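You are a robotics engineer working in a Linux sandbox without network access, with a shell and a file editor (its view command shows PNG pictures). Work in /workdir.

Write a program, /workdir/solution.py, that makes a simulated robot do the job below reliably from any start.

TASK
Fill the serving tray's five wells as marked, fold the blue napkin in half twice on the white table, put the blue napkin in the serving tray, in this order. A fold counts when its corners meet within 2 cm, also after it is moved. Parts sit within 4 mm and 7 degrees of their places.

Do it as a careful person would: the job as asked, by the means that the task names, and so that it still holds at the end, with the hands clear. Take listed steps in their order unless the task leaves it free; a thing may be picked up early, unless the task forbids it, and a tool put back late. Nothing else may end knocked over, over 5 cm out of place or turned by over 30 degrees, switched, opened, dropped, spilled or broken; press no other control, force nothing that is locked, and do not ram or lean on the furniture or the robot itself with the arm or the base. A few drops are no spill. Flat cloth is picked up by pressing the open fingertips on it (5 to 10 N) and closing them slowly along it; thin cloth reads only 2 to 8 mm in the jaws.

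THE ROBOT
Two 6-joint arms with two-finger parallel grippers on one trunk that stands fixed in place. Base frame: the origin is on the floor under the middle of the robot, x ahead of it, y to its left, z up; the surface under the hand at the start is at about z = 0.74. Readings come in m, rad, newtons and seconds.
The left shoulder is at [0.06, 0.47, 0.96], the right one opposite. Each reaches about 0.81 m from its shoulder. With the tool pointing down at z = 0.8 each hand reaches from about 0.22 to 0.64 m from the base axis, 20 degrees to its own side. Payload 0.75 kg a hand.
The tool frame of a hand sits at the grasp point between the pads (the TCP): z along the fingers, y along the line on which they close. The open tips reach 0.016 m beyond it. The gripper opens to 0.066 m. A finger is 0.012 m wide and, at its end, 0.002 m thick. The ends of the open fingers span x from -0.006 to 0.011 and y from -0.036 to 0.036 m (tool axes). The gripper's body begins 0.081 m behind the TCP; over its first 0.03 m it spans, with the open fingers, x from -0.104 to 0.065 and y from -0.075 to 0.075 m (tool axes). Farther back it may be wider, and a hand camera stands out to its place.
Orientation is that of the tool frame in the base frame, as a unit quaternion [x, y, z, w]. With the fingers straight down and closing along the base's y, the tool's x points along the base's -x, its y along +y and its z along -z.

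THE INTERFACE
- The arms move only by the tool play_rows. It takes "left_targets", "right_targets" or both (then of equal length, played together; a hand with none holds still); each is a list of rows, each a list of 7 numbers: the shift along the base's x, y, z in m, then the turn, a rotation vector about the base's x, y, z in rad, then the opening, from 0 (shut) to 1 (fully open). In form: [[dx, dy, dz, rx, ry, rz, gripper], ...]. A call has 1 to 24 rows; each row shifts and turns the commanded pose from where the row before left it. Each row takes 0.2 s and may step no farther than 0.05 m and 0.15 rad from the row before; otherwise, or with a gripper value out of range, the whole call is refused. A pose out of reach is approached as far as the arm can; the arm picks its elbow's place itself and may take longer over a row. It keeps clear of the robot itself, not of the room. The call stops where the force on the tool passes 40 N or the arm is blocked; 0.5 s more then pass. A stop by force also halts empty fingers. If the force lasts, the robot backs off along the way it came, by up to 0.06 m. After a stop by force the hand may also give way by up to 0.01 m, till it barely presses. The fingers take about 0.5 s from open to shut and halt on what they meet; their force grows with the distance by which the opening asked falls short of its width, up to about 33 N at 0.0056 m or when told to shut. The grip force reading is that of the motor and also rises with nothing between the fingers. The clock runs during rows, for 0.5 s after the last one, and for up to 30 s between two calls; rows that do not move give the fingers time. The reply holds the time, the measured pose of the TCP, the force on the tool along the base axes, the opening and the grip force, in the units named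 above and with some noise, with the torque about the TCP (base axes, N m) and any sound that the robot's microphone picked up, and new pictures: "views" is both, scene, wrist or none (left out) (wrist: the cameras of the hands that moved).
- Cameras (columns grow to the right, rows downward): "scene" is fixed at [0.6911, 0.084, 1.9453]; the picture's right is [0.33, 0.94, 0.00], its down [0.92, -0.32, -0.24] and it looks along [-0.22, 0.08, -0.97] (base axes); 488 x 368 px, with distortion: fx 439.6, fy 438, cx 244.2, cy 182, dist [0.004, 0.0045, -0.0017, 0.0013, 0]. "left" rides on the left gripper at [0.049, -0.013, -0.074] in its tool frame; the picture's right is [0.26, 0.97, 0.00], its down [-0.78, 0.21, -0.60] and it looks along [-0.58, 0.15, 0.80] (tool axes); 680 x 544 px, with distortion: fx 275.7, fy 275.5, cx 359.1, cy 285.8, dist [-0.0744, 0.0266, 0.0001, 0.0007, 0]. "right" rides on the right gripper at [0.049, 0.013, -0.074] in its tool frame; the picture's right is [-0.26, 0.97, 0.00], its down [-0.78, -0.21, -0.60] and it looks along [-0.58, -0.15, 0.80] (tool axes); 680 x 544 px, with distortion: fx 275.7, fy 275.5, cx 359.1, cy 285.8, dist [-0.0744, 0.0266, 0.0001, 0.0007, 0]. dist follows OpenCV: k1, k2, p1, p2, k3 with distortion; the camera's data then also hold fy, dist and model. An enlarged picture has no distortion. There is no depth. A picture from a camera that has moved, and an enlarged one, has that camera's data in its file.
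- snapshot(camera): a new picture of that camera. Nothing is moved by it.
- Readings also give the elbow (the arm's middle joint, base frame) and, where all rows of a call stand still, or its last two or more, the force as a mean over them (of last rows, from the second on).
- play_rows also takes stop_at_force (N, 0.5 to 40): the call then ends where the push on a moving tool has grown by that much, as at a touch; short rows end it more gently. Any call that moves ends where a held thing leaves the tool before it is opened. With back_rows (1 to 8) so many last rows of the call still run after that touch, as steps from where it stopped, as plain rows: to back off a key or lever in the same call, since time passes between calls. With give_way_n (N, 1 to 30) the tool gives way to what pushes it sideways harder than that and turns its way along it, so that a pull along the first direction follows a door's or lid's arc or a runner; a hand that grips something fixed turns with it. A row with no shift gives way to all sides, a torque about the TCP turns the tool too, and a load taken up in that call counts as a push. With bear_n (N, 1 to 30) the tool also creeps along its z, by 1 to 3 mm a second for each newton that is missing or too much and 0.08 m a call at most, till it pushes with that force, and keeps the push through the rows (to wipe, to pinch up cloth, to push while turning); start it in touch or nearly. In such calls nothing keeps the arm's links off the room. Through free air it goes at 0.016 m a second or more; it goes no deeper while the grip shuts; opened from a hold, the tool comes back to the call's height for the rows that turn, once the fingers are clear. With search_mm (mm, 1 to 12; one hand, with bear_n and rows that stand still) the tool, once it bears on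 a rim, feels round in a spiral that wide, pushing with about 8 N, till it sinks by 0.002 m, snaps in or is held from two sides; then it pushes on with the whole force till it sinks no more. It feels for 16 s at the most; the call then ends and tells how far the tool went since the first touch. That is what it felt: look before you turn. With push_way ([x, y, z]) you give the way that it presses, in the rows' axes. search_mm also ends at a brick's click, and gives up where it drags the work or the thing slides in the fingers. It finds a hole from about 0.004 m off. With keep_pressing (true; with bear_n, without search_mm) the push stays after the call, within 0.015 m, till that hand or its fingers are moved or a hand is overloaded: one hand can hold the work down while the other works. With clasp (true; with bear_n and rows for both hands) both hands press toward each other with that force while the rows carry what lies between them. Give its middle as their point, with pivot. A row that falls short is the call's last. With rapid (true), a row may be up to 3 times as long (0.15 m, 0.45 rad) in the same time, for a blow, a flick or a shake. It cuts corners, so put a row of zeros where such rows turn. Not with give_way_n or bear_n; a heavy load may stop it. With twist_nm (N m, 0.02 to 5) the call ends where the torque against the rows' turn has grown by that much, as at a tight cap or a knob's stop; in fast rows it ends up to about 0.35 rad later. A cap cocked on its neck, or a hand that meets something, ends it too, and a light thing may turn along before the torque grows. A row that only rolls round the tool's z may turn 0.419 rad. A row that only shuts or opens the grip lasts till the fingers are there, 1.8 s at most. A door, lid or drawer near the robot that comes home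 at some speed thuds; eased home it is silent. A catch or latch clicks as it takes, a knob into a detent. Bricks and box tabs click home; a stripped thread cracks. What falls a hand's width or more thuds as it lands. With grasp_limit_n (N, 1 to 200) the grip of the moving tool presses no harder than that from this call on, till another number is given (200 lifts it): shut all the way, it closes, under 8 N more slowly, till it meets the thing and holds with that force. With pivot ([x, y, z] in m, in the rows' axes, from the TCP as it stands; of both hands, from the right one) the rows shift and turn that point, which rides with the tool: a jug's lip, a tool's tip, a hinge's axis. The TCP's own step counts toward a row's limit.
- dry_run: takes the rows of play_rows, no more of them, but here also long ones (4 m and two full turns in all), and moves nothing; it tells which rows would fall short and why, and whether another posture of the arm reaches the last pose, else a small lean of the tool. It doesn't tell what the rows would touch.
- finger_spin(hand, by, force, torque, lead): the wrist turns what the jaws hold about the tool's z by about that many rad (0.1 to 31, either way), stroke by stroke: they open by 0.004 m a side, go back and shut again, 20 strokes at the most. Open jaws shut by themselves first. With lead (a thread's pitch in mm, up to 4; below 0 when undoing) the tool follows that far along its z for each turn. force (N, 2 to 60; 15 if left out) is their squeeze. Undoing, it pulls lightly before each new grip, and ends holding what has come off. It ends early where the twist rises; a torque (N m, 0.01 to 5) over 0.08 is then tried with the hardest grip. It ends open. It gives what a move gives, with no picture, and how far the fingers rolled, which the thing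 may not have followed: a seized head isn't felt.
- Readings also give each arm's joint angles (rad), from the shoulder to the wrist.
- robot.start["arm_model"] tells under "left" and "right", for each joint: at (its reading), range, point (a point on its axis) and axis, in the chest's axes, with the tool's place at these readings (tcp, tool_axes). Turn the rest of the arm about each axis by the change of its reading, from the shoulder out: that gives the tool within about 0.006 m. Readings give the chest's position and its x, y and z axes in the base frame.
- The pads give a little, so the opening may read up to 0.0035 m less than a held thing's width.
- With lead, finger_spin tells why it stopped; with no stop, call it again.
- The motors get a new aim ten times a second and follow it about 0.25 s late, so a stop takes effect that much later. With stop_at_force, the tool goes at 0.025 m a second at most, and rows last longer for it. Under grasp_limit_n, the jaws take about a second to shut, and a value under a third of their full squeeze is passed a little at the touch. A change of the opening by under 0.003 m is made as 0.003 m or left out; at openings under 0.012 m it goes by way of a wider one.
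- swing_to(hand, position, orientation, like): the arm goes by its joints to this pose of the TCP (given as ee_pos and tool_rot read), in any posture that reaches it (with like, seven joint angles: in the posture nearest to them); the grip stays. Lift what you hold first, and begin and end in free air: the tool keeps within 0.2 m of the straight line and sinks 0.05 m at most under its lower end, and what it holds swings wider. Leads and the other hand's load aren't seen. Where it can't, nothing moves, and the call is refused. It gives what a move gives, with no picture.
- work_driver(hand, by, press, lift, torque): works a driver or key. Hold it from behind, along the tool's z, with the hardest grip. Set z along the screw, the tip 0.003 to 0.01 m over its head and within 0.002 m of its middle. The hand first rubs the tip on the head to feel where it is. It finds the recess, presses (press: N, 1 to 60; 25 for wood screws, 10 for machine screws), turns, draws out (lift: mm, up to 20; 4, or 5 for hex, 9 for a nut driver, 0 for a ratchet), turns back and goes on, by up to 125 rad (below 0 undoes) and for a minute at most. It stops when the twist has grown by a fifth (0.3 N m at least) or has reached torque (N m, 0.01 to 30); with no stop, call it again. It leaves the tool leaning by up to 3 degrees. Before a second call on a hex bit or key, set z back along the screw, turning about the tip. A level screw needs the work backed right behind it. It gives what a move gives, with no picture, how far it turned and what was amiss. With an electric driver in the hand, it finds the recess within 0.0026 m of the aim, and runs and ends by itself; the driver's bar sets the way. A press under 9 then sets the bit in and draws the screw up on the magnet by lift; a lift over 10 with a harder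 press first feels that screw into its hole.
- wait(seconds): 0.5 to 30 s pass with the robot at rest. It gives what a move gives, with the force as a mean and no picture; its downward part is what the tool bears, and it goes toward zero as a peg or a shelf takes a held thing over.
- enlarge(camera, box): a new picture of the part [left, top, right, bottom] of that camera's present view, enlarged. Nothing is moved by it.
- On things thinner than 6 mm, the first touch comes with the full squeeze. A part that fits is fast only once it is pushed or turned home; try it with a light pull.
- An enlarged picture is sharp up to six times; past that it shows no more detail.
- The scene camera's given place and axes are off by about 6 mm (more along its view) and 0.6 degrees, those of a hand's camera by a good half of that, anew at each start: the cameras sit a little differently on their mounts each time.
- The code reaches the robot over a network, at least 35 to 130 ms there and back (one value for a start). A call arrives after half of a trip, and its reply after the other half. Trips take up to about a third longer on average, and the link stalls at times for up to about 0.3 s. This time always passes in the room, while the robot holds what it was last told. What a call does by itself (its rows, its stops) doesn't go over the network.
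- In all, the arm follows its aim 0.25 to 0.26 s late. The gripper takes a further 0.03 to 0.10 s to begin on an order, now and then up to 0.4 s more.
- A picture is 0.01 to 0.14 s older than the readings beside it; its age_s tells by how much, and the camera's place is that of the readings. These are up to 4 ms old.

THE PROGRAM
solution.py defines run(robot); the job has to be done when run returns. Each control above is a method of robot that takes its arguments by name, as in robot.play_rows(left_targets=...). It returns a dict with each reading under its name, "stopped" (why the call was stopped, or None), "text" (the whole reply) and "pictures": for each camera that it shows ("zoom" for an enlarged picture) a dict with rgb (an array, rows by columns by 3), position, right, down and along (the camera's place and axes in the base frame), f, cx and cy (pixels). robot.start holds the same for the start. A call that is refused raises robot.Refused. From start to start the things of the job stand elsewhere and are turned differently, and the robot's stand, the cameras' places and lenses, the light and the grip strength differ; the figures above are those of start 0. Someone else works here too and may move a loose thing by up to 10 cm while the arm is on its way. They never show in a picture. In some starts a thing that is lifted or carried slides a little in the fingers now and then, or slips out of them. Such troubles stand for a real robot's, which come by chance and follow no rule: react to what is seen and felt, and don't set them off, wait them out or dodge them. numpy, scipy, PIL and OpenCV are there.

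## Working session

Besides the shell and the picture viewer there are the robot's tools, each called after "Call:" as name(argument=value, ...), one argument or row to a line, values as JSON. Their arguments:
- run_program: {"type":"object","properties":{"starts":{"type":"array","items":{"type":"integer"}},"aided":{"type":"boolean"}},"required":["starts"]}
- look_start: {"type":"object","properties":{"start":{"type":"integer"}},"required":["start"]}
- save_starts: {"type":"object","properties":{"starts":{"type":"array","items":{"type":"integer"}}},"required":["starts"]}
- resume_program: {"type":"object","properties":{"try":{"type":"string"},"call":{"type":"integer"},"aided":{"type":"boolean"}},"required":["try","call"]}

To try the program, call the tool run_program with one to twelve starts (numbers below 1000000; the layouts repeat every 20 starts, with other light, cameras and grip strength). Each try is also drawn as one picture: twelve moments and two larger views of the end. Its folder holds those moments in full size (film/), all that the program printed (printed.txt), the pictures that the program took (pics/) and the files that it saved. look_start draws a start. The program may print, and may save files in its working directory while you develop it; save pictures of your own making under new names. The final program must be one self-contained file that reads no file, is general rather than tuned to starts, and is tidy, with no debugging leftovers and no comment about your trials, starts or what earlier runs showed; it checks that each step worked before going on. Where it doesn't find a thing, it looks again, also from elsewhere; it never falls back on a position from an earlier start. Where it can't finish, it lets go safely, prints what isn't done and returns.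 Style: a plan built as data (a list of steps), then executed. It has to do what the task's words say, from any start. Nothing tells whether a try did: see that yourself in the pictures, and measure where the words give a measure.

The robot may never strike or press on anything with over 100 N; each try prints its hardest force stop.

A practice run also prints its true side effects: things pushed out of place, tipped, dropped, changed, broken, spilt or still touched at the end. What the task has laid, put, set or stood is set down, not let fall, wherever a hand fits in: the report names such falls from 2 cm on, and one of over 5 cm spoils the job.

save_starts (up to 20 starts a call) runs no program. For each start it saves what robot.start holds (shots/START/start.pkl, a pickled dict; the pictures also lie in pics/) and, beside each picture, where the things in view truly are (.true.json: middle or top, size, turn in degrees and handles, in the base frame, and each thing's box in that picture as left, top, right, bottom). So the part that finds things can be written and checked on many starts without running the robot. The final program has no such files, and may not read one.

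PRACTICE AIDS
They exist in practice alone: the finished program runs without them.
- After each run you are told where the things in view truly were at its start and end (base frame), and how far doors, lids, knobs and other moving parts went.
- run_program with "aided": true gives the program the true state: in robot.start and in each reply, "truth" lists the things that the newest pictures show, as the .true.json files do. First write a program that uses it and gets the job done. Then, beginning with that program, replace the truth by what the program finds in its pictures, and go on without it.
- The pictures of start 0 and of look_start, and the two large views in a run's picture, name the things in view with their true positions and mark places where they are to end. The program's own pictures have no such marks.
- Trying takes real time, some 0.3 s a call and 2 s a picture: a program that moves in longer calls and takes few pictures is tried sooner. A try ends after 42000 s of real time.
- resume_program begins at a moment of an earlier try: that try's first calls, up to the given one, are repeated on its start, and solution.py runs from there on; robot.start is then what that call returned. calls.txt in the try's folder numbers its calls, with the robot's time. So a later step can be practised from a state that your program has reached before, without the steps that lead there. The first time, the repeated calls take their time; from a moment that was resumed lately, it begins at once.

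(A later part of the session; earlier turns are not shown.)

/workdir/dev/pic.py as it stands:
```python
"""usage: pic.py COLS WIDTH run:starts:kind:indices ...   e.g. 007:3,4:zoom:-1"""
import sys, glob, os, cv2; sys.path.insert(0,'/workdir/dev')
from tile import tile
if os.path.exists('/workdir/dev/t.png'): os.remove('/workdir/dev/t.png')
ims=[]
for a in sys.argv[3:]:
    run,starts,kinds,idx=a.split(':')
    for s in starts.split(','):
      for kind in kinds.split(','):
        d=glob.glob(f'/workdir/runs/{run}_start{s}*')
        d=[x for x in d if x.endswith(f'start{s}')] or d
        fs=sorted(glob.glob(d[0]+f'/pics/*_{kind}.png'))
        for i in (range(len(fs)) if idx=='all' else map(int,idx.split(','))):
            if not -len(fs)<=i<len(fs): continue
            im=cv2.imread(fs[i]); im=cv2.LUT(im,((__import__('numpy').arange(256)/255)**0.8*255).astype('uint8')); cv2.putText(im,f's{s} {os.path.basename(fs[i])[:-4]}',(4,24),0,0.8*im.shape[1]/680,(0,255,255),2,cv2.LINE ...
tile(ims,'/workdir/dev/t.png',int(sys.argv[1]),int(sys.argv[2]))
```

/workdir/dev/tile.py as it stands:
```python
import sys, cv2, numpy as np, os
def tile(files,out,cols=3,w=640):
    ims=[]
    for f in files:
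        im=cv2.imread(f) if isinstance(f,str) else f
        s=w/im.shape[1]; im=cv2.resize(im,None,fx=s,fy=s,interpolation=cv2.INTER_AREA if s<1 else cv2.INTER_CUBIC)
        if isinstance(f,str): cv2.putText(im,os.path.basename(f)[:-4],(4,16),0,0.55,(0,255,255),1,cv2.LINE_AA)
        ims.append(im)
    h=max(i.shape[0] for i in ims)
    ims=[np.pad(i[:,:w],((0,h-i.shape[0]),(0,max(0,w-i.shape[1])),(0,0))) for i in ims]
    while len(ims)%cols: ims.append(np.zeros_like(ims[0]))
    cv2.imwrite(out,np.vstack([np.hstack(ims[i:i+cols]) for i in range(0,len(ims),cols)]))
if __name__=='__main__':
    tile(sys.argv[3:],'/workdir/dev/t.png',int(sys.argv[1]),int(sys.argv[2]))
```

```bash
cd /workdir && python3 dev/pic.py 4 480 014:0,1,2,3,5,7,9,10,11,4,8:zoom:1 && cp dev/t.png dev/t_a.png && python3 dev/pic.py 3 600 014:0,1,2,3,5,7,9,10,11:zoom:2 && cp dev/t.png dev/t_b.png; ls runs/014_start0/pics; cat runs/014_start0/log.txt | cut -c1-260
```

```text
000_left.json
000_left.png
000_right.json
000_right.png
000_scene.json
000_scene.png
002_zoom.json
002_zoom.png
003_left.json
003_left.png
003_right.json
003_right.png
007_left.json
007_left.png
007_right.json
007_right.png
009_left.json
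009_left.png
009_right.json
009_right.png
011_left.json
011_left.png
011_right.json
011_right.png
012_left.json
012_left.png
012_right.json
012_right.png
012_scene.json
012_scene.png
014_left.json
014_left.png
014_right.json
014_right.png
014_scene.json
014_scene.png
016_left.json
016_left.png
016_right.json
016_right.png
019_zoom.json
019_zoom.png
020_left.json
020_left.png
020_right.json
020_right.png
024_left.json
024_left.png
024_right.json
024_right.png
025_left.json
025_left.png
025_right.json
025_right.png
027_left.json
027_left.png
027_right.json
027_right.png
030_left.json
030_left.png
030_right.json
030_right.png
030_scene.json
030_scene.png
032_left.json
032_left.png
032_right.json
032_right.png
032_scene.json
032_scene.png
034_left.json
034_left.png
034_right.json
034_right.png
037_zoom.json
037_zoom.png
VARIANT 0.062 4 (0.018, 0.14) 0 0.004
[1] t=3.4 (16) | l [ 240.   557.1 1001.4] F[5.2 0.5 2.7] T[2. 7. 9.] w66.1 | r [ 239.1 -495.9 1014. ] F[4.1 0.  1.6] T[  6.  -8. -12.] w66.1 
    NAPKIN start [[261, 169, 741], [259, -194, 741], [620, -203, 741], [622, 161, 741]] 0.742 1.0 d03 d12 d01 d23 d02 d13 361 361 363 364 517 508
    seen [436.6 -32.8] -0.6 [374.7 374.6] 1.006 36
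[3] t=7.7 (36) | l [430.6 129.  836.2] F[-9.4  7.1  0.6] T[-11.  -3.  15.] w63.1 | r [ 428.7 -201.1  842.6] F[-6.3 -4.3  0.8] T[ 7. -5. -6.] w63.1 
    bearings left 578 1.0 1.9 [ -7.8  -9.5   1.   26.6   6.9 -58.8]
    bearings right 575 0.99 1.7 [ -8.2 -15.8   2.5 -11.5  14.1 -50.9]
[4] t=10.4 (52) | l [426.5 132.7 768.7] F[-7.1  6.7  3.1] T[ 0. 10. -5.] w63.1 | r [ 425.7 -202.9  775.2] F[-6.5 -5.5  2.8] T[-2.  9.  8.] w63.1 
    settle left [ 2.6 -5.7  0.6] [ 0.2 -2.  -0.1]
    settle right [ 3.9  5.2 -5.6] [-0.  -2.6  0. ]
[5] t=12.0 (61) | l [429.5 128.  768.5] F[-7.4  6.6  2. ] T[ 2. 12. -9.] w63.1 | r [ 429.8 -197.5  770.8] F[-6.6 -5.4  3.2] T[-1. 10. 10.] w63.1 
    settle left [-0.3 -1.   0.8] [-0.  -0.   0.1]
    settle right [-0.  -0.3 -1.3] [ 0.1 -0.   0. ]
[6] t=15.3 (143) | l [432.5 124.6 758.7] F[-5.2  5.7  6. ] T[  2.   6. -10.] w59.7 | r [ 433.8 -194.7  759. ] F[-3.8 -4.   5.7] T[-7. 23.  3.] w62.7 
    pressed left [ 1.  -0.6  1.2] [ 0.2 -0.2  0.1]
    pressed right [1.9 1.2 1.5] [-0.3 -0.1 -0.3]
[7] t=25.2 (505) | l [432.2 121.  758.7] F[ 1.  -0.3  6.9] T[ 6. 12. -4.] w1.9 | r [ 433.6 -192.1  759. ] F[-3.6 -2.6  7.6] T[ 4. -6.  3.] w3.0 
    closed left [ 0.6 -4.2  1.2] [-0.1 -0.6 -0.1] WIDTH 1.9
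    closed right [1.6 3.8 1.5] [-0.1 -0.2 -0.1] WIDTH 3.0
    NAPKIN closed [[301, 170, 741], [296, -194, 741], [589, -206, 741], [603, 157, 741]] 0.763 0.86 d03 d12 d01 d23 d02 d13 302 293 364 363 474 466
[8] t=26.6 (549) | l [425.1 126.  779.7] F[ 1.3 -0.9 -5.1] T[-12.  -6.   5.] w1.9 | r [ 425.7 -196.1  781. ] F[ 0.6  0.7 -4.4] T[ 5. -9. -1.] w2.7 
[9] t=30.7 (663) | l [526.   94.8 937.2] F[-6.7  4.3 -0.5] T[ 4. 16. 13.] w1.9 | r [ 528.7 -219.9  938. ] F[-10.1  -5.3  -1.4] T[ 7.  1. -9.] w2.7 
    NAPKIN hanging [[533, 139, 773], [535, -223, 771], [557, -243, 773], [533, 116, 745]] 0.935 0.11 d03 d12 d01 d23 d02 d13 36 30 362 361 383 340
[10] t=34.8 (812) | l [321.   98.  769.7] F[ 5.2 -6.1 -4.9] T[ 5.  8. -2.] w1.9 | r [ 322.5 -226.1  772.3] F[ 5.6  4.2 -4.6] T[-11.   5.   4.] w2.7 
[11] t=35.8 (848) | l [315.7  98.6 769.2] F[ 3.6 -6.1 -4.4] T[ -7.  -4. -17.] w1.9 | r [ 314.6 -226.1  771.1] F[-0.2 -1.3 -2. ] T[11. -3. -6.] w2.7 
    NAPKIN laid [[467, 139, 741], [468, -224, 741], [474, -246, 741], [500, 116, 741]] 0.768 0.52 d03 d12 d01 d23 d02 d13 40 23 363 363 385 342
[12] t=36.8 (884) | l [314.7  99.8 768.9] F[ 2.9 -4.3 -4.2] T[-8. -2. -2.] w14.1 | r [ 314.5 -226.6  771.1] F[-1.1 -1.9 -1.1] T[ 8. -5. -8.] w13.7 
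[13] t=39.3 (977) | l [295.2 101.4 851.7] F[-1.2  0.  -4.6] T[ -5. -10.   9.] w14.1 | r [ 295.5 -224.1  850.5] F[-1.   1.  -4.3] T[ 5. -8. -8.] w13.7 
[14] t=42.7 (1041) | l [ 238.5  551.1 1006.7] F[-3.9 -3.2 -4.3] T[11. -4.  7.] w14.1 | r [ 240.1 -492.8 1001.2] F[ 1.8 -0.7 -3. ] T[ 4. -8.  7.] w13.7 
    NAPKIN fold1 [[466, 90, 741], [393, -266, 741], [397, -287, 741], [494, 62, 741]] 0.756 0.56 d03 d12 d01 d23 d02 d13 40 21 363 362 383 343
    seen [355.  -97.1] -12.4 [202.  385.9] 0.542 18
    midline [281.1 -85.3 743.5] [ 400.8 -112.5  743.5] -12.807391008199323 spans 0.562 0.496
[16] t=47.2 (1066) | l [279.  -82.9 839.9] F[-2.7 13.9  0.7] T[-4. -6.  0.] w61.9 | r [ 403.2 -113.7  837.3] F[-3.3 -3.6  1.3] T[-13.   0.   3.] w61.6 
    bearings left 263 0.7 0.9 [-0.2 -1.3  0.9 -0.5 -0.6 -1.6]
    bearings right 241 0.91 1.2 [ 0.2  0.3  1.3 -4.  -4.8 -0.6]
[17] t=49.1 (1076) | l [278.2 -79.6 776.9] F[-4.1 12.9  1.9] T[ 6.  3. -3.] w61.9 | r [ 401.9 -117.9  773.6] F[-5.5 -7.9  2.6] T[-6.  8.  4.] w61.6 
    settle left [-0.9 -2.3 -1.2] [-1.9  0.7 -0.6]
    settle right [0.4 2.4 2. ] [ 2.2 -0.1  0.1]
[18] t=50.7 (1096) | l [278.4 -81.1 775.8] F[-3.8 12.5  2. ] T[ 8.  6. -4.] w61.9 | r [ 402.6 -114.8  775.5] F[-5.5 -7.6  2.7] T[-1. 10. 10.] w61.6 
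    settle left [-1.1 -0.8 -0.3] [ 0.  -0.1 -0.2]
    settle right [-0.3 -0.7  0. ] [-0.  -0.2 -0.2]
[19] t=53.3 (1180) | l [279.9 -85.6 762.1] F[-2.4 10.1  5.2] T[16.  9. -2.] w61.6 | r [ 404.9 -111.9  760.3] F[-5.1 -6.5  5.1] T[6. 7. 5.] w61.6 
    pressed left [ 1.5 -0.9  2.4] [-0.1 -0.1  0.1]
    pressed right [0.7 1.3 0.8] [0.  0.2 0. ]
[20] t=63.9 (1695) | l [280.  -88.2 762.1] F[-0.9  4.4  6.2] T[-4. -5. -5.] w3.4 | r [ 405.  -109.1  760.5] F[-2.  -2.   6.7] T[  4. -11.   4.] w7.2 
    closed left [ 1.6 -3.5  2.5] [-0.5 -0.2 -0.1] WIDTH 3.4
    closed right [0.8 4.2 1. ] [ 0.3 -0.   0. ] WIDTH 7.2
    NAPKIN closed [[448, 76, 741], [405, -241, 741], [409, -261, 741], [479, 46, 741]] 0.769 0.48 d03 d12 d01 d23 d02 d13 43 20 320 315 339 296
[21] t=65.4 (1762) | l [277.2 -81.2 780.3] F[ 2.5 -9.1 -4.9] T[-12.  -6.   4.] w2.7 | r [ 397.9 -115.1  781.1] F[ 1.3  2.  -5.1] T[ 8. -3. -6.] w3.0 
[22] t=70.9 (1985) | l [560.2  60.2 948.5] F[-15.6   9.2  -2.7] T[-2. -2. 15.] w2.7 | r [562.9 -61.9 945.1] F[-12.7 -11.7  -1.9] T[ 2. -6. 11.] w3.0 
[23] t=71.7 (2012) | l [560.2  60.1 948.5] F[-12.    7.8  -1.9] T[4. 3. 9.] w2.7 | r [563.  -61.9 945.2] F[-12.3 -11.2  -2. ] T[ 6. -4. 13.] w3.0 
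    NAPKIN hanging [[602, -31, 746], [582, -39, 775], [564, -50, 756], [584, -66, 775]] 0.952 0.09 d03 d12 d01 d23 d02 d13 49 28 36 32 44 27
[24] t=76.0 (2173) | l [349.9  60.  772.3] F[ 6.6 -6.2 -5.1] T[10.  3. -1.] w2.7 | r [358.7 -65.9 768.2] F[ 4.9  9.9 -4.2] T[-9.  6.  6.] w3.0 
[25] t=77.0 (2217) | l [351.4  63.7 771.1] F[ 5.7 -6.5 -4.5] T[ 4.  1. -6.] w2.7 | r [351.9 -64.1 771.2] F[ 3.3  9.6 -4.7] T[-10.   0.   7.] w3.0 
    NAPKIN laid [[541, -51, 741], [511, -51, 746], [498, -57, 746], [513, -93, 742]] 0.775 0.28 d03 d12 d01 d23 d02 d13 50 14 30 39 44 42
[26] t=78.0 (2238) | l [350.2  64.7 770.5] F[ 3.3 -6.6 -4.4] T[11.  7.  8.] w19.8 | r [350.7 -65.7 770.8] F[ 2.4  5.9 -3.9] T[ 7.  0. -2.] w20.1 
[27] t=80.4 (2276) | l [335.1  69.2 853.2] F[ 0.   0.4 -4.8] T[-6. -5. -2.] w19.8 | r [337.6 -68.7 853.7] F[-0.4  1.3 -4. ] T[  6.  -7. -13.] w20.1 
[28] t=85.3 (2298) | l [ 238.8  557.4 1006.9] F[-3.2 -2.8 -4.1] T[ -2. -11.  17.] w19.8 | r [ 245.1 -497.2 1011.4] F[3.7 1.5 1.6] T[ -4.   6. -13.] w20.1 
    NAPKIN fold2 [[540, -46, 741], [511, -51, 747], [498, -57, 747], [512, -87, 743]] 0.761 0.29 d03 d12 d01 d23 d02 d13 50 14 30 33 44 36
    seen [426.1  -5.9] 5.0 [199.5 202.9] 0.28 6
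WORST fold2 50 [[25, 14], [-4, 9], [-17, 3], [-3, -27]]
```

View /workdir/dev/t_a.png

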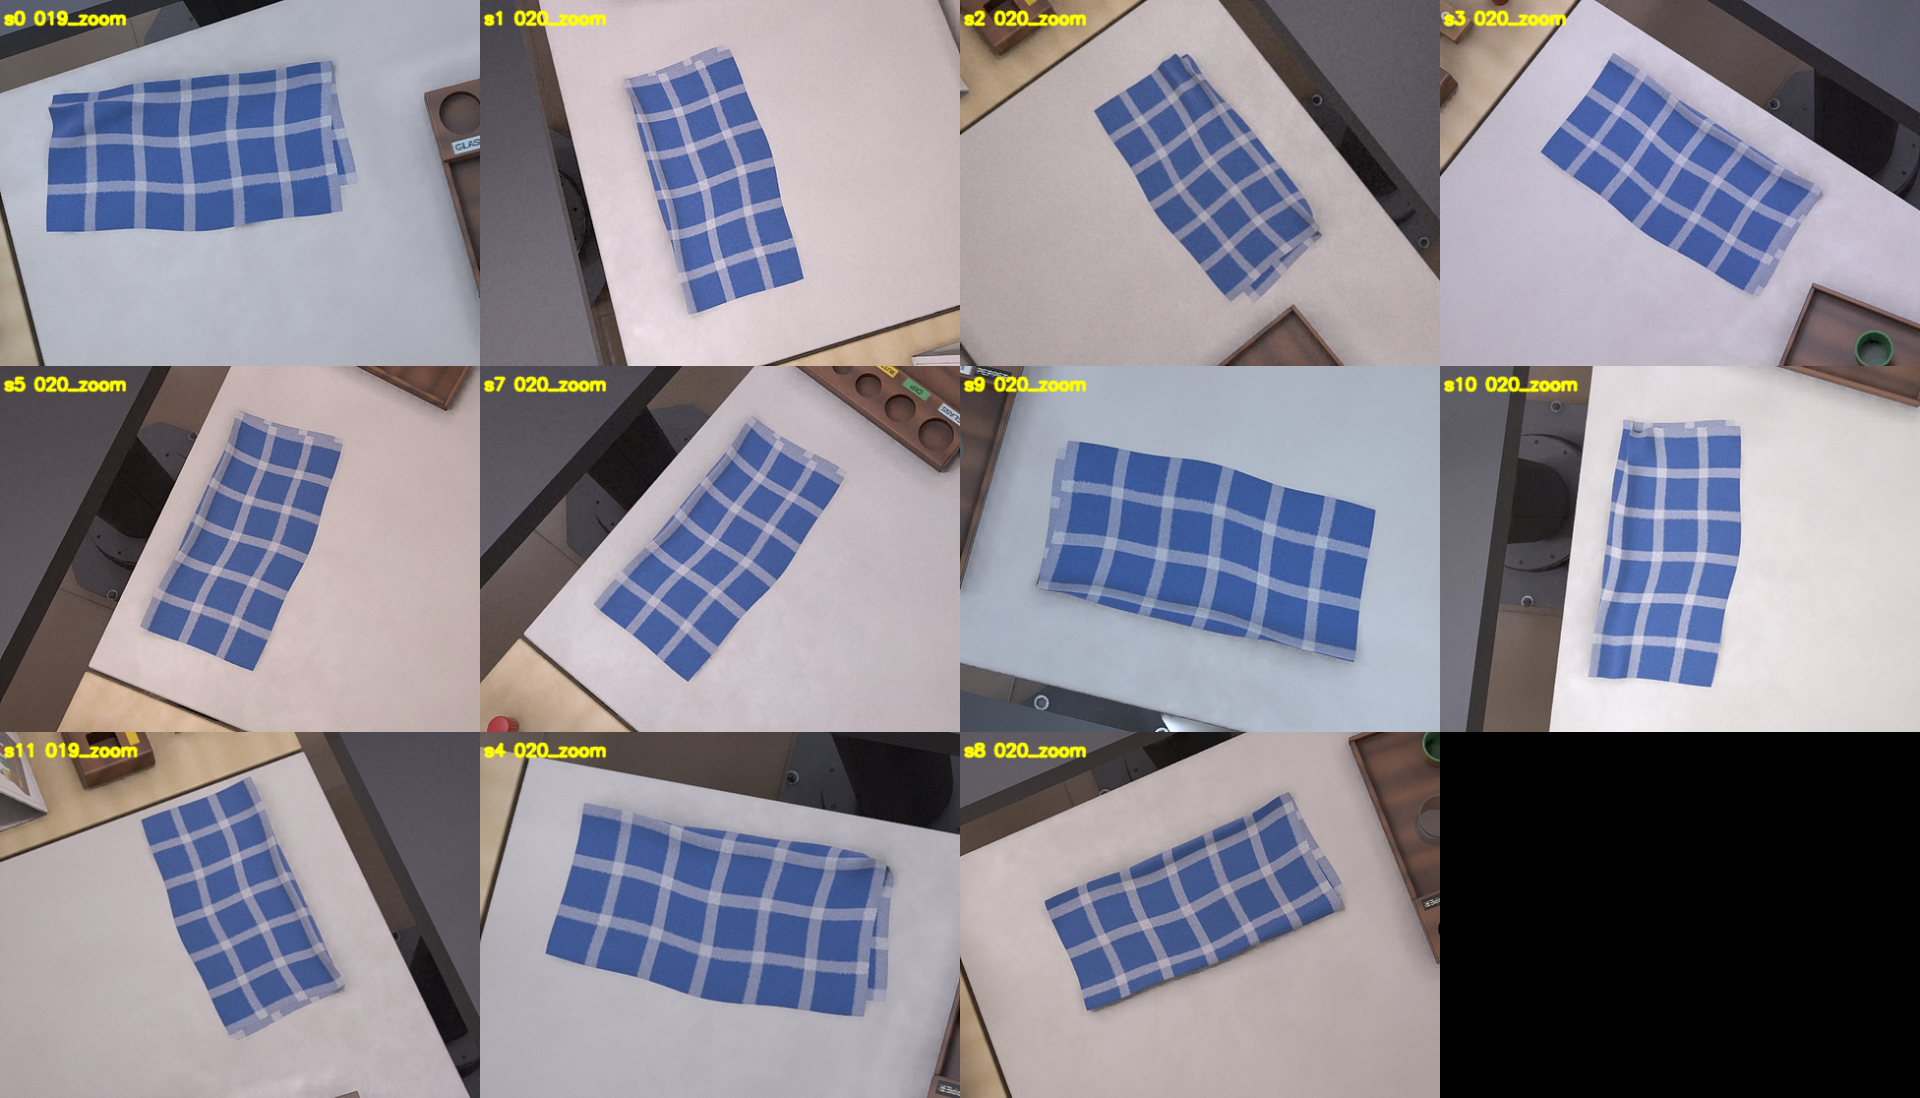

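View /workdir/dev/t_b.png

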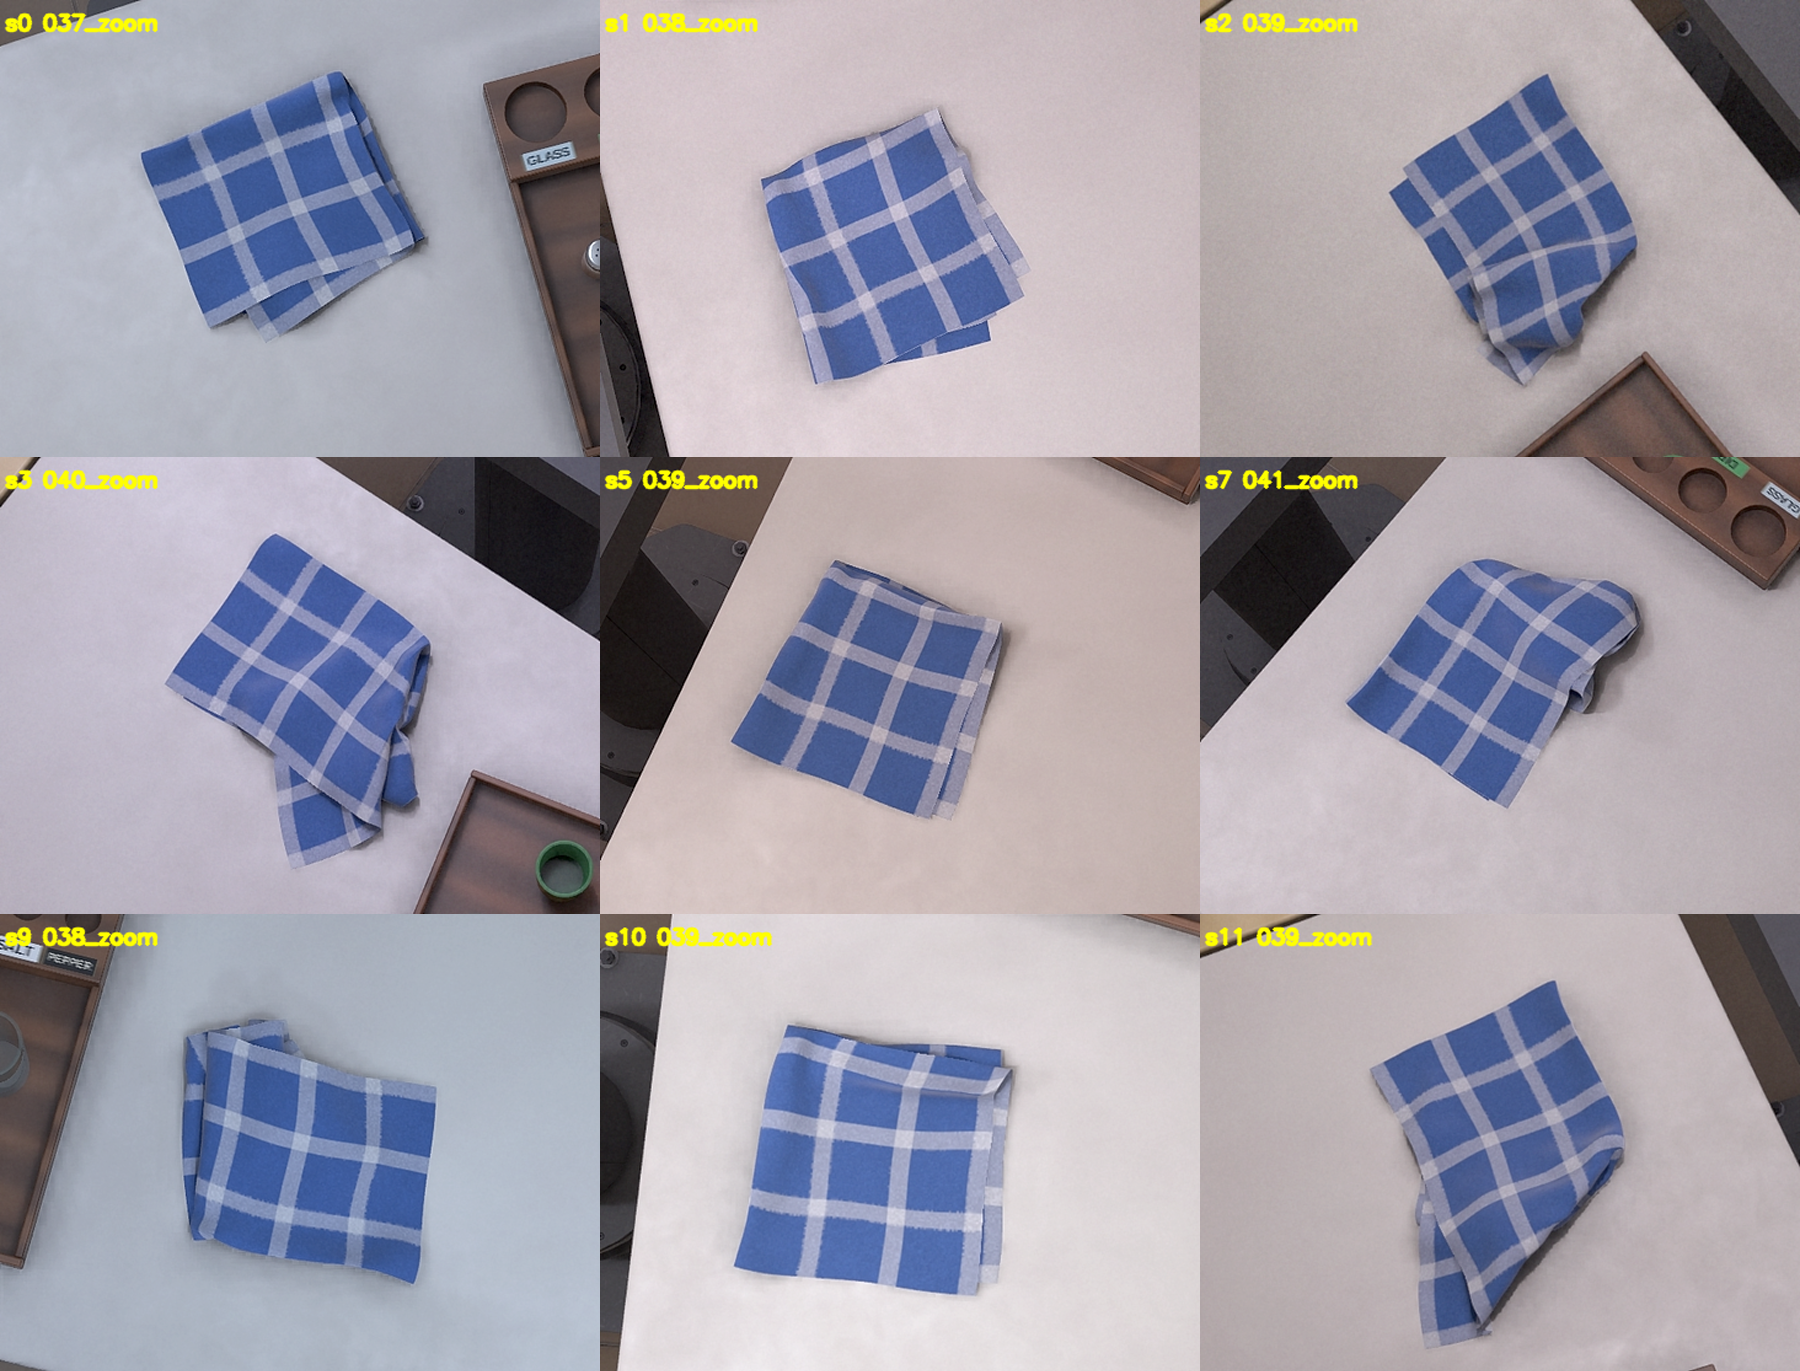

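```bash
cd /workdir && for s in 0 1 2 3 5 7 9 10 11 4 8; do echo "== $s"; grep -h "VARIANT\|NAPKIN" runs/014_start$s/log.txt | grep -v "NAPKIN start" | sed 's/d03 d12 d01 d23 d02 d13/|/; s/    NAPKIN//; s/, /,/g' | cut -c1-200; done; tail -5 runs/014_start4/log.txt | cut -c1-400; tail -5 runs/014_start6/log.txt | cut -c1-400
```

```text
== 0
VARIANT 0.062 4 (0.018,0.14) 0 0.004
 closed [[301,170,741],[296,-194,741],[589,-206,741],[603,157,741]] 0.763 0.86 | 302 293 364 363 474 466
 hanging [[533,139,773],[535,-223,771],[557,-243,773],[533,116,745]] 0.935 0.11 | 36 30 362 361 383 340
 laid [[467,139,741],[468,-224,741],[474,-246,741],[500,116,741]] 0.768 0.52 | 40 23 363 363 385 342
 fold1 [[466,90,741],[393,-266,741],[397,-287,741],[494,62,741]] 0.756 0.56 | 40 21 363 362 383 343
 closed [[448,76,741],[405,-241,741],[409,-261,741],[479,46,741]] 0.769 0.48 | 43 20 320 315 339 296
 hanging [[602,-31,746],[582,-39,775],[564,-50,756],[584,-66,775]] 0.952 0.09 | 49 28 36 32 44 27
 laid [[541,-51,741],[511,-51,746],[498,-57,746],[513,-93,742]] 0.775 0.28 | 50 14 30 39 44 42
 fold2 [[540,-46,741],[511,-51,747],[498,-57,747],[512,-87,743]] 0.761 0.29 | 50 14 30 33 44 36
== 1
VARIANT 0.062 7 (0.018,0.14) 1 0.004
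 closed [[353,128,741],[301,-231,741],[616,-285,741],[669,74,741]] 0.756 0.93 | 321 320 363 363 490 478
 hanging [[539,140,757],[541,-222,758],[571,-231,761],[552,129,758]] 0.935 0.11 | 17 31 362 361 372 351
 laid [[475,139,741],[478,-223,741],[485,-234,741],[481,129,742]] 0.772 0.52 | 12 13 362 363 373 352
 fold1 [[475,139,741],[478,-223,741],[485,-234,741],[481,129,742]] 0.754 0.54 | 12 13 362 363 373 352
 closed [[454,125,741],[493,-192,741],[501,-197,742],[464,116,742]] 0.764 0.46 | 13 9 319 315 325 309
 hanging [[589,-62,745],[579,-75,782],[572,-84,782],[615,-76,767]] 0.947 0.08 | 37 11 40 46 46 39
 laid [[541,-63,741],[501,-90,741],[489,-109,741],[529,-82,741]] 0.779 0.27 | 22 22 48 48 69 29
 fold2 [[542,-63,741],[502,-90,741],[491,-110,741],[530,-82,741]] 0.763 0.3 | 22 23 48 48 69 29
== 2
VARIANT 0.062 5 (0.028,0.15) 2 0.004
 closed [[317,127,741],[280,-235,741],[586,-264,741],[604,99,741]] 0.767 0.86 | 288 307 364 363 475 465
 hanging [[543,148,790],[516,-212,764],[519,-233,769],[555,125,773]] 0.943 0.12 | 31 22 362 360 382 339
 laid [[449,147,741],[464,-215,741],[467,-239,741],[479,124,741]] 0.772 0.52 | 38 24 362 363 386 339
 fold1 [[449,150,741],[462,-213,741],[465,-236,741],[476,127,741]] 0.764 0.55 | 35 23 363 363 386 340
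 closed [[439,130,741],[472,-190,741],[479,-208,741],[470,105,741]] 0.765 0.48 | 40 19 322 313 340 295
 hanging [[554,92,741],[458,40,741],[587,-69,761],[583,-64,787]] 0.951 0.12 | 165 170 109 27 166 169
 laid [[531,88,741],[427,36,740],[506,-84,741],[482,-94,741]] 0.791 0.3 | 188 144 116 26 174 141
 fold2 [[531,88,741],[427,36,740],[506,-84,741],[482,-95,741]] 0.791 0.33 | 189 144 116 26 174 142
== 3
VARIANT 0.047 5 (0.018,0.14) 0 0.004
 closed [[332,168,741],[331,-196,741],[653,-203,741],[652,160,741]] 0.755 0.92 | 320 322 364 363 491 479
 hanging [[541,138,763],[534,-224,764],[560,-232,768],[555,130,768]] 0.943 0.08 | 17 27 362 362 371 355
 laid [[484,138,741],[484,-226,741],[486,-234,741],[487,130,742]] 0.772 0.52 | 9 8 364 364 372 356
 fold1 [[483,137,741],[484,-227,741],[486,-235,741],[487,129,742]] 0.754 0.54 | 9 8 364 364 372 356
 closed [[458,135,741],[485,-213,741],[492,-209,741],[470,119,741]] 0.771 0.46 | 20 8 349 329 346 332
 hanging [[601,129,741],[510,82,741],[598,-67,772],[599,-65,773]] 0.954 0.14 | 197 176 102 2 198 175
 laid [[595,106,741],[448,93,740],[520,-73,741],[521,-97,741]] 0.779 0.34 | 216 181 148 24 194 204
 fold2 [[595,104,741],[448,94,740],[521,-73,741],[520,-95,741]] 0.778 0.36 | 213 182 147 22 192 202
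== 5
VARIANT 0.062 7 (0.018,0.14) 2 0.004
 closed [[318,137,741],[313,-227,741],[633,-239,741],[640,125,741]] 0.758 0.93 | 322 320 364 364 491 480
 hanging [[535,113,770],[528,-246,760],[549,-254,763],[554,106,776]] 0.946 0.11 | 21 23 359 360 367 353
 laid [[477,117,741],[477,-246,741],[480,-254,741],[479,109,742]] 0.77 0.52 | 8 9 363 363 371 355
 fold1 [[476,117,741],[478,-246,741],[480,-254,741],[479,109,742]] 0.754 0.53 | 9 8 363 363 371 355
 closed [[459,101,741],[485,-216,741],[492,-213,741],[467,91,741]] 0.771 0.45 | 13 8 318 305 316 308
 hanging [[575,-104,760],[572,-89,764],[558,-99,777],[577,-104,778]] 0.956 0.07 | 18 22 16 20 25 21
 laid [[517,-119,741],[511,-105,741],[491,-125,741],[501,-124,742]] 0.783 0.25 | 17 28 15 10 27 21
 fold2 [[517,-119,741],[511,-105,741],[491,-125,741],[500,-124,742]] 0.781 0.27 | 18 28 15 9 27 22
 closed [[517,-119,741],[512,-105,741],[491,-126,741],[500,-121,743]] 0.779 0.26 | 17 30 15 10 27 20
 hanging [[530,91,811],[482,105,825],[492,63,789],[531,67,816]] 1.007 0.1 | 25 56 52 48 52 63
 laid [[449,143,741],[398,134,741],[416,26,740],[458,108,741]] 0.788 0.24 | 36 109 52 92 122 65
 moved [[450,143,741],[398,134,741],[416,26,740],[454,116,742]] 0.77 0.27 | 27 109 53 98 122 59
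== 7
VARIANT 0.047 5 (0.018,0.14) 1 0.0
 closed [[328,117,741],[310,-246,741],[631,-267,741],[647,96,741]] 0.756 0.92 | 320 322 363 363 489 480
 hanging [[541,126,761],[535,-233,757],[567,-241,761],[563,119,767]] 0.938 0.12 | 24 33 359 360 368 353
 laid [[485,131,741],[487,-233,741],[487,-242,741],[487,121,742]] 0.771 0.52 | 10 9 364 363 373 354
 fold1 [[485,131,741],[487,-233,741],[488,-242,741],[488,121,742]] 0.754 0.53 | 10 9 364 363 373 354
 closed [[464,128,741],[496,-215,741],[497,-220,742],[481,109,741]] 0.759 0.48 | 25 5 344 329 350 324
 hanging [[546,130,741],[555,5,741],[581,-77,769],[581,-74,771]] 0.958 0.12 | 209 90 125 4 212 88
 laid [[499,133,741],[485,5,741],[509,-103,741],[527,-97,741]] 0.792 0.3 | 232 111 129 19 236 110
 fold2 [[500,133,742],[485,5,741],[509,-103,741],[527,-99,741]] 0.79 0.31 | 234 111 129 18 236 112
== 9
VARIANT 0.062 7 (0.018,0.14) 0 0.0
 closed [[315,94,741],[285,-268,741],[606,-301,741],[635,62,741]] 0.756 0.92 | 322 323 363 364 491 481
 hanging [[525,127,760],[529,-235,760],[536,-245,763],[549,117,761]] 0.938 0.11 | 26 13 362 362 372 353
 laid [[470,131,741],[474,-232,741],[482,-241,741],[481,122,741]] 0.766 0.52 | 14 12 363 363 372 354
 fold1 [[470,131,741],[474,-232,741],[482,-241,741],[481,122,741]] 0.756 0.53 | 14 12 363 363 372 354
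 closed [[455,117,741],[489,-204,741],[499,-208,742],[468,105,741]] 0.765 0.47 | 18 11 323 315 328 310
 hanging [[544,13,741],[500,46,741],[572,-66,750],[595,-89,779]] 0.951 0.11 | 120 133 55 44 84 169
 laid [[532,39,741],[469,54,741],[469,-75,741],[503,-98,742]] 0.777 0.27 | 140 129 65 41 130 156
 fold2 [[533,38,741],[469,54,741],[470,-75,741],[503,-96,742]] 0.777 0.28 | 137 129 66 39 129 154
== 10
VARIANT 0.062 5 (0.028,0.15) 1 0.0
 closed [[372,129,741],[342,-234,741],[617,-266,741],[664,92,741]] 0.763 0.83 | 294 277 364 361 465 458
 hanging [[538,143,768],[537,-219,763],[545,-226,771],[553,135,769]] 0.929 0.09 | 17 13 362 361 369 354
 laid [[468,148,741],[471,-216,741],[467,-222,741],[477,138,741]] 0.77 0.47 | 13 7 364 360 370 354
 fold1 [[465,142,741],[471,-221,741],[469,-227,741],[474,134,741]] 0.755 0.52 | 12 6 363 361 369 355
 closed [[459,126,741],[492,-181,741],[493,-185,742],[470,114,741]] 0.769 0.44 | 16 4 309 300 313 296
 hanging [[587,-55,742],[585,-54,761],[575,-47,756],[589,-59,757]] 0.946 0.08 | 16 13 19 18 20 8
 laid [[531,-80,741],[508,-80,742],[508,-77,741],[516,-90,742]] 0.775 0.26 | 18 3 23 15 23 13
 fold2 [[531,-80,741],[508,-80,742],[508,-77,741],[516,-90,743]] 0.762 0.28 | 18 3 23 15 23 13
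 closed [[526,-75,741],[506,-79,742],[506,-76,741],[510,-84,743]] 0.763 0.27 | 18 3 20 9 20 6
 hanging [[606,69,767],[583,52,769],[549,48,768],[595,54,780]] 1.004 0.1 | 23 34 29 48 61 16
 laid [[532,138,741],[532,99,741],[509,72,741],[530,97,744]] 0.767 0.27 | 41 35 39 33 70 4
 moved [[531,137,741],[532,98,741],[508,72,741],[527,97,744]] 0.767 0.28 | 40 35 39 32 69 6
== 11
VARIANT 0.047 5 (0.018,0.14) 2 0.0
 closed [[281,161,741],[329,-200,741],[649,-162,741],[598,198,741]] 0.756 0.92 | 319 322 364 364 490 480
 hanging [[524,110,767],[532,-246,755],[538,-256,758],[540,104,774]] 0.943 0.12 | 18 12 356 360 366 351
 laid [[472,111,741],[472,-253,741],[475,-263,741],[478,101,741]] 0.77 0.52 | 12 10 364 364 374 354
 fold1 [[471,110,741],[472,-253,741],[475,-263,741],[478,100,741]] 0.755 0.55 | 12 10 363 363 373 353
 closed [[453,105,741],[475,-241,741],[485,-240,741],[467,89,741]] 0.761 0.49 | 21 10 347 329 346 330
 hanging [[572,111,741],[507,32,741],[582,-98,773],[579,-87,774]] 0.96 0.15 | 201 153 102 11 212 143
 laid [[562,137,741],[457,46,741],[507,-111,741],[515,-118,743]] 0.774 0.34 | 259 165 139 11 254 174
 fold2 [[563,138,741],[457,46,741],[507,-111,741],[516,-118,743]] 0.774 0.35 | 260 165 140 12 255 174
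== 4
VARIANT 0.062 4 (0.018,0.14) 1 0.004
 closed [[303,164,741],[333,-198,741],[656,-163,741],[598,195,741]] 0.763 0.9 | 297 325 363 363 481 474
 hanging [[520,130,772],[522,-229,746],[517,-246,751],[521,113,756]] 0.931 0.12 | 23 18 360 359 377 342
 laid [[459,129,741],[476,-234,741],[478,-253,741],[480,110,741]] 0.77 0.54 | 28 19 363 363 382 344
 fold1 [[460,129,741],[476,-234,741],[478,-253,741],[480,110,741]] 0.761 0.55 | 28 19 363 363 382 344
== 8
VARIANT 0.062 4 (0.018,0.14) 2 0.0
 closed [[299,122,741],[249,-238,741],[534,-295,741],[619,57,741]] 0.76 0.89 | 327 291 363 362 479 473
 hanging [[536,126,777],[526,-236,762],[514,-245,741],[548,113,748]] 0.937 0.12 | 34 26 362 360 373 350
 laid [[470,124,741],[469,-239,751],[449,-245,741],[474,111,741]] 0.767 0.49 | 14 23 363 357 370 350
 fold1 [[470,124,741],[469,-239,751],[449,-245,741],[473,111,741]] 0.755 0.5 | 13 23 363 357 370 350
    seen [401.8 -56. ] 0.4 [198.5 383.3] 0.529 18
    midline [325.9 -64.5 743.5] [448.4 -60.8 743.5] 1.7353417587084208 spans 0.573 0.567
[17] t=48.5 (994) | l [317.8 -15.7 862.9] F[-3.8 13.3 -1.2] T[-12.  -7.  -2.] w56.8 | r [444.9 -63.6 827. ] F[ -8.5 -10.1   0.8] T[3. 3. 7.] w56.6 left hand out of reach, approached as far as the arm can: row 15 (row 15: the arm would meet the other arm; short by 0.013 m and 0.0 rad) 
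[18] t=49.3 (999) | l [317.9 -15.7 862.8] F[-4.2 12.1  0.7] T[ 4.  5. 13.] w59.9 | r [444.7 -63.4 827.1] F[-10.  -12.    0.5] T[  2. -10.  14.] w59.6 left hand out of reach, approached as far as the arm can: row 1 (row 1: the arm would meet the other arm; short by 0.049 m and 0.035 rad) 
TROUBLE a pose is out of the arm's reach
[5] t=11.3 (94) | l [452.5 210.8 781.3] F[-16.3   9.6  32.3] T[ 58. -52.  27.] w61.4 | r [ 476.3 -108.2  767.3] F[ -9.3 -10.2   2.8] T[-1. 12.  7.] w63.1 
    settle left [ -5.    1.3 -12.5] [ 0.7  1.2 -0.2]
    settle right [-0.3 -1.4  1.1] [-0.2 -0.3 -0.1]
[6] t=12.8 (120) | l [452.4 210.5 782.1] F[ 1.  -1.2  2.7] T[ 12. -14.  15.] w62.7 | r [ 472.8 -111.1  769.7] F[ 0.9  1.7 -0.8] T[  3. -14.  -7.] w63.1 stops so far: 1, the hardest at 44 N stopped in row 5 (left hand): the force on the tool passed its limit at 44 N (the readings are from after the stop); the commanded pose is now the measured one stopped in row 5 (left hand): the force on the tool
TROUBLE an arm was stopped on its way (stopped in row 5 (left hand): the force on the tool passed its limit at 44 N (the readings are from after the stop); the commanded pose is now the measured one)
```

```bash
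cd /workdir && python3 dev/pic.py 6 320 014:0,2,3,5,7,9,10:right:9,10,11,12,13,14 
```

```text
(no output)
```

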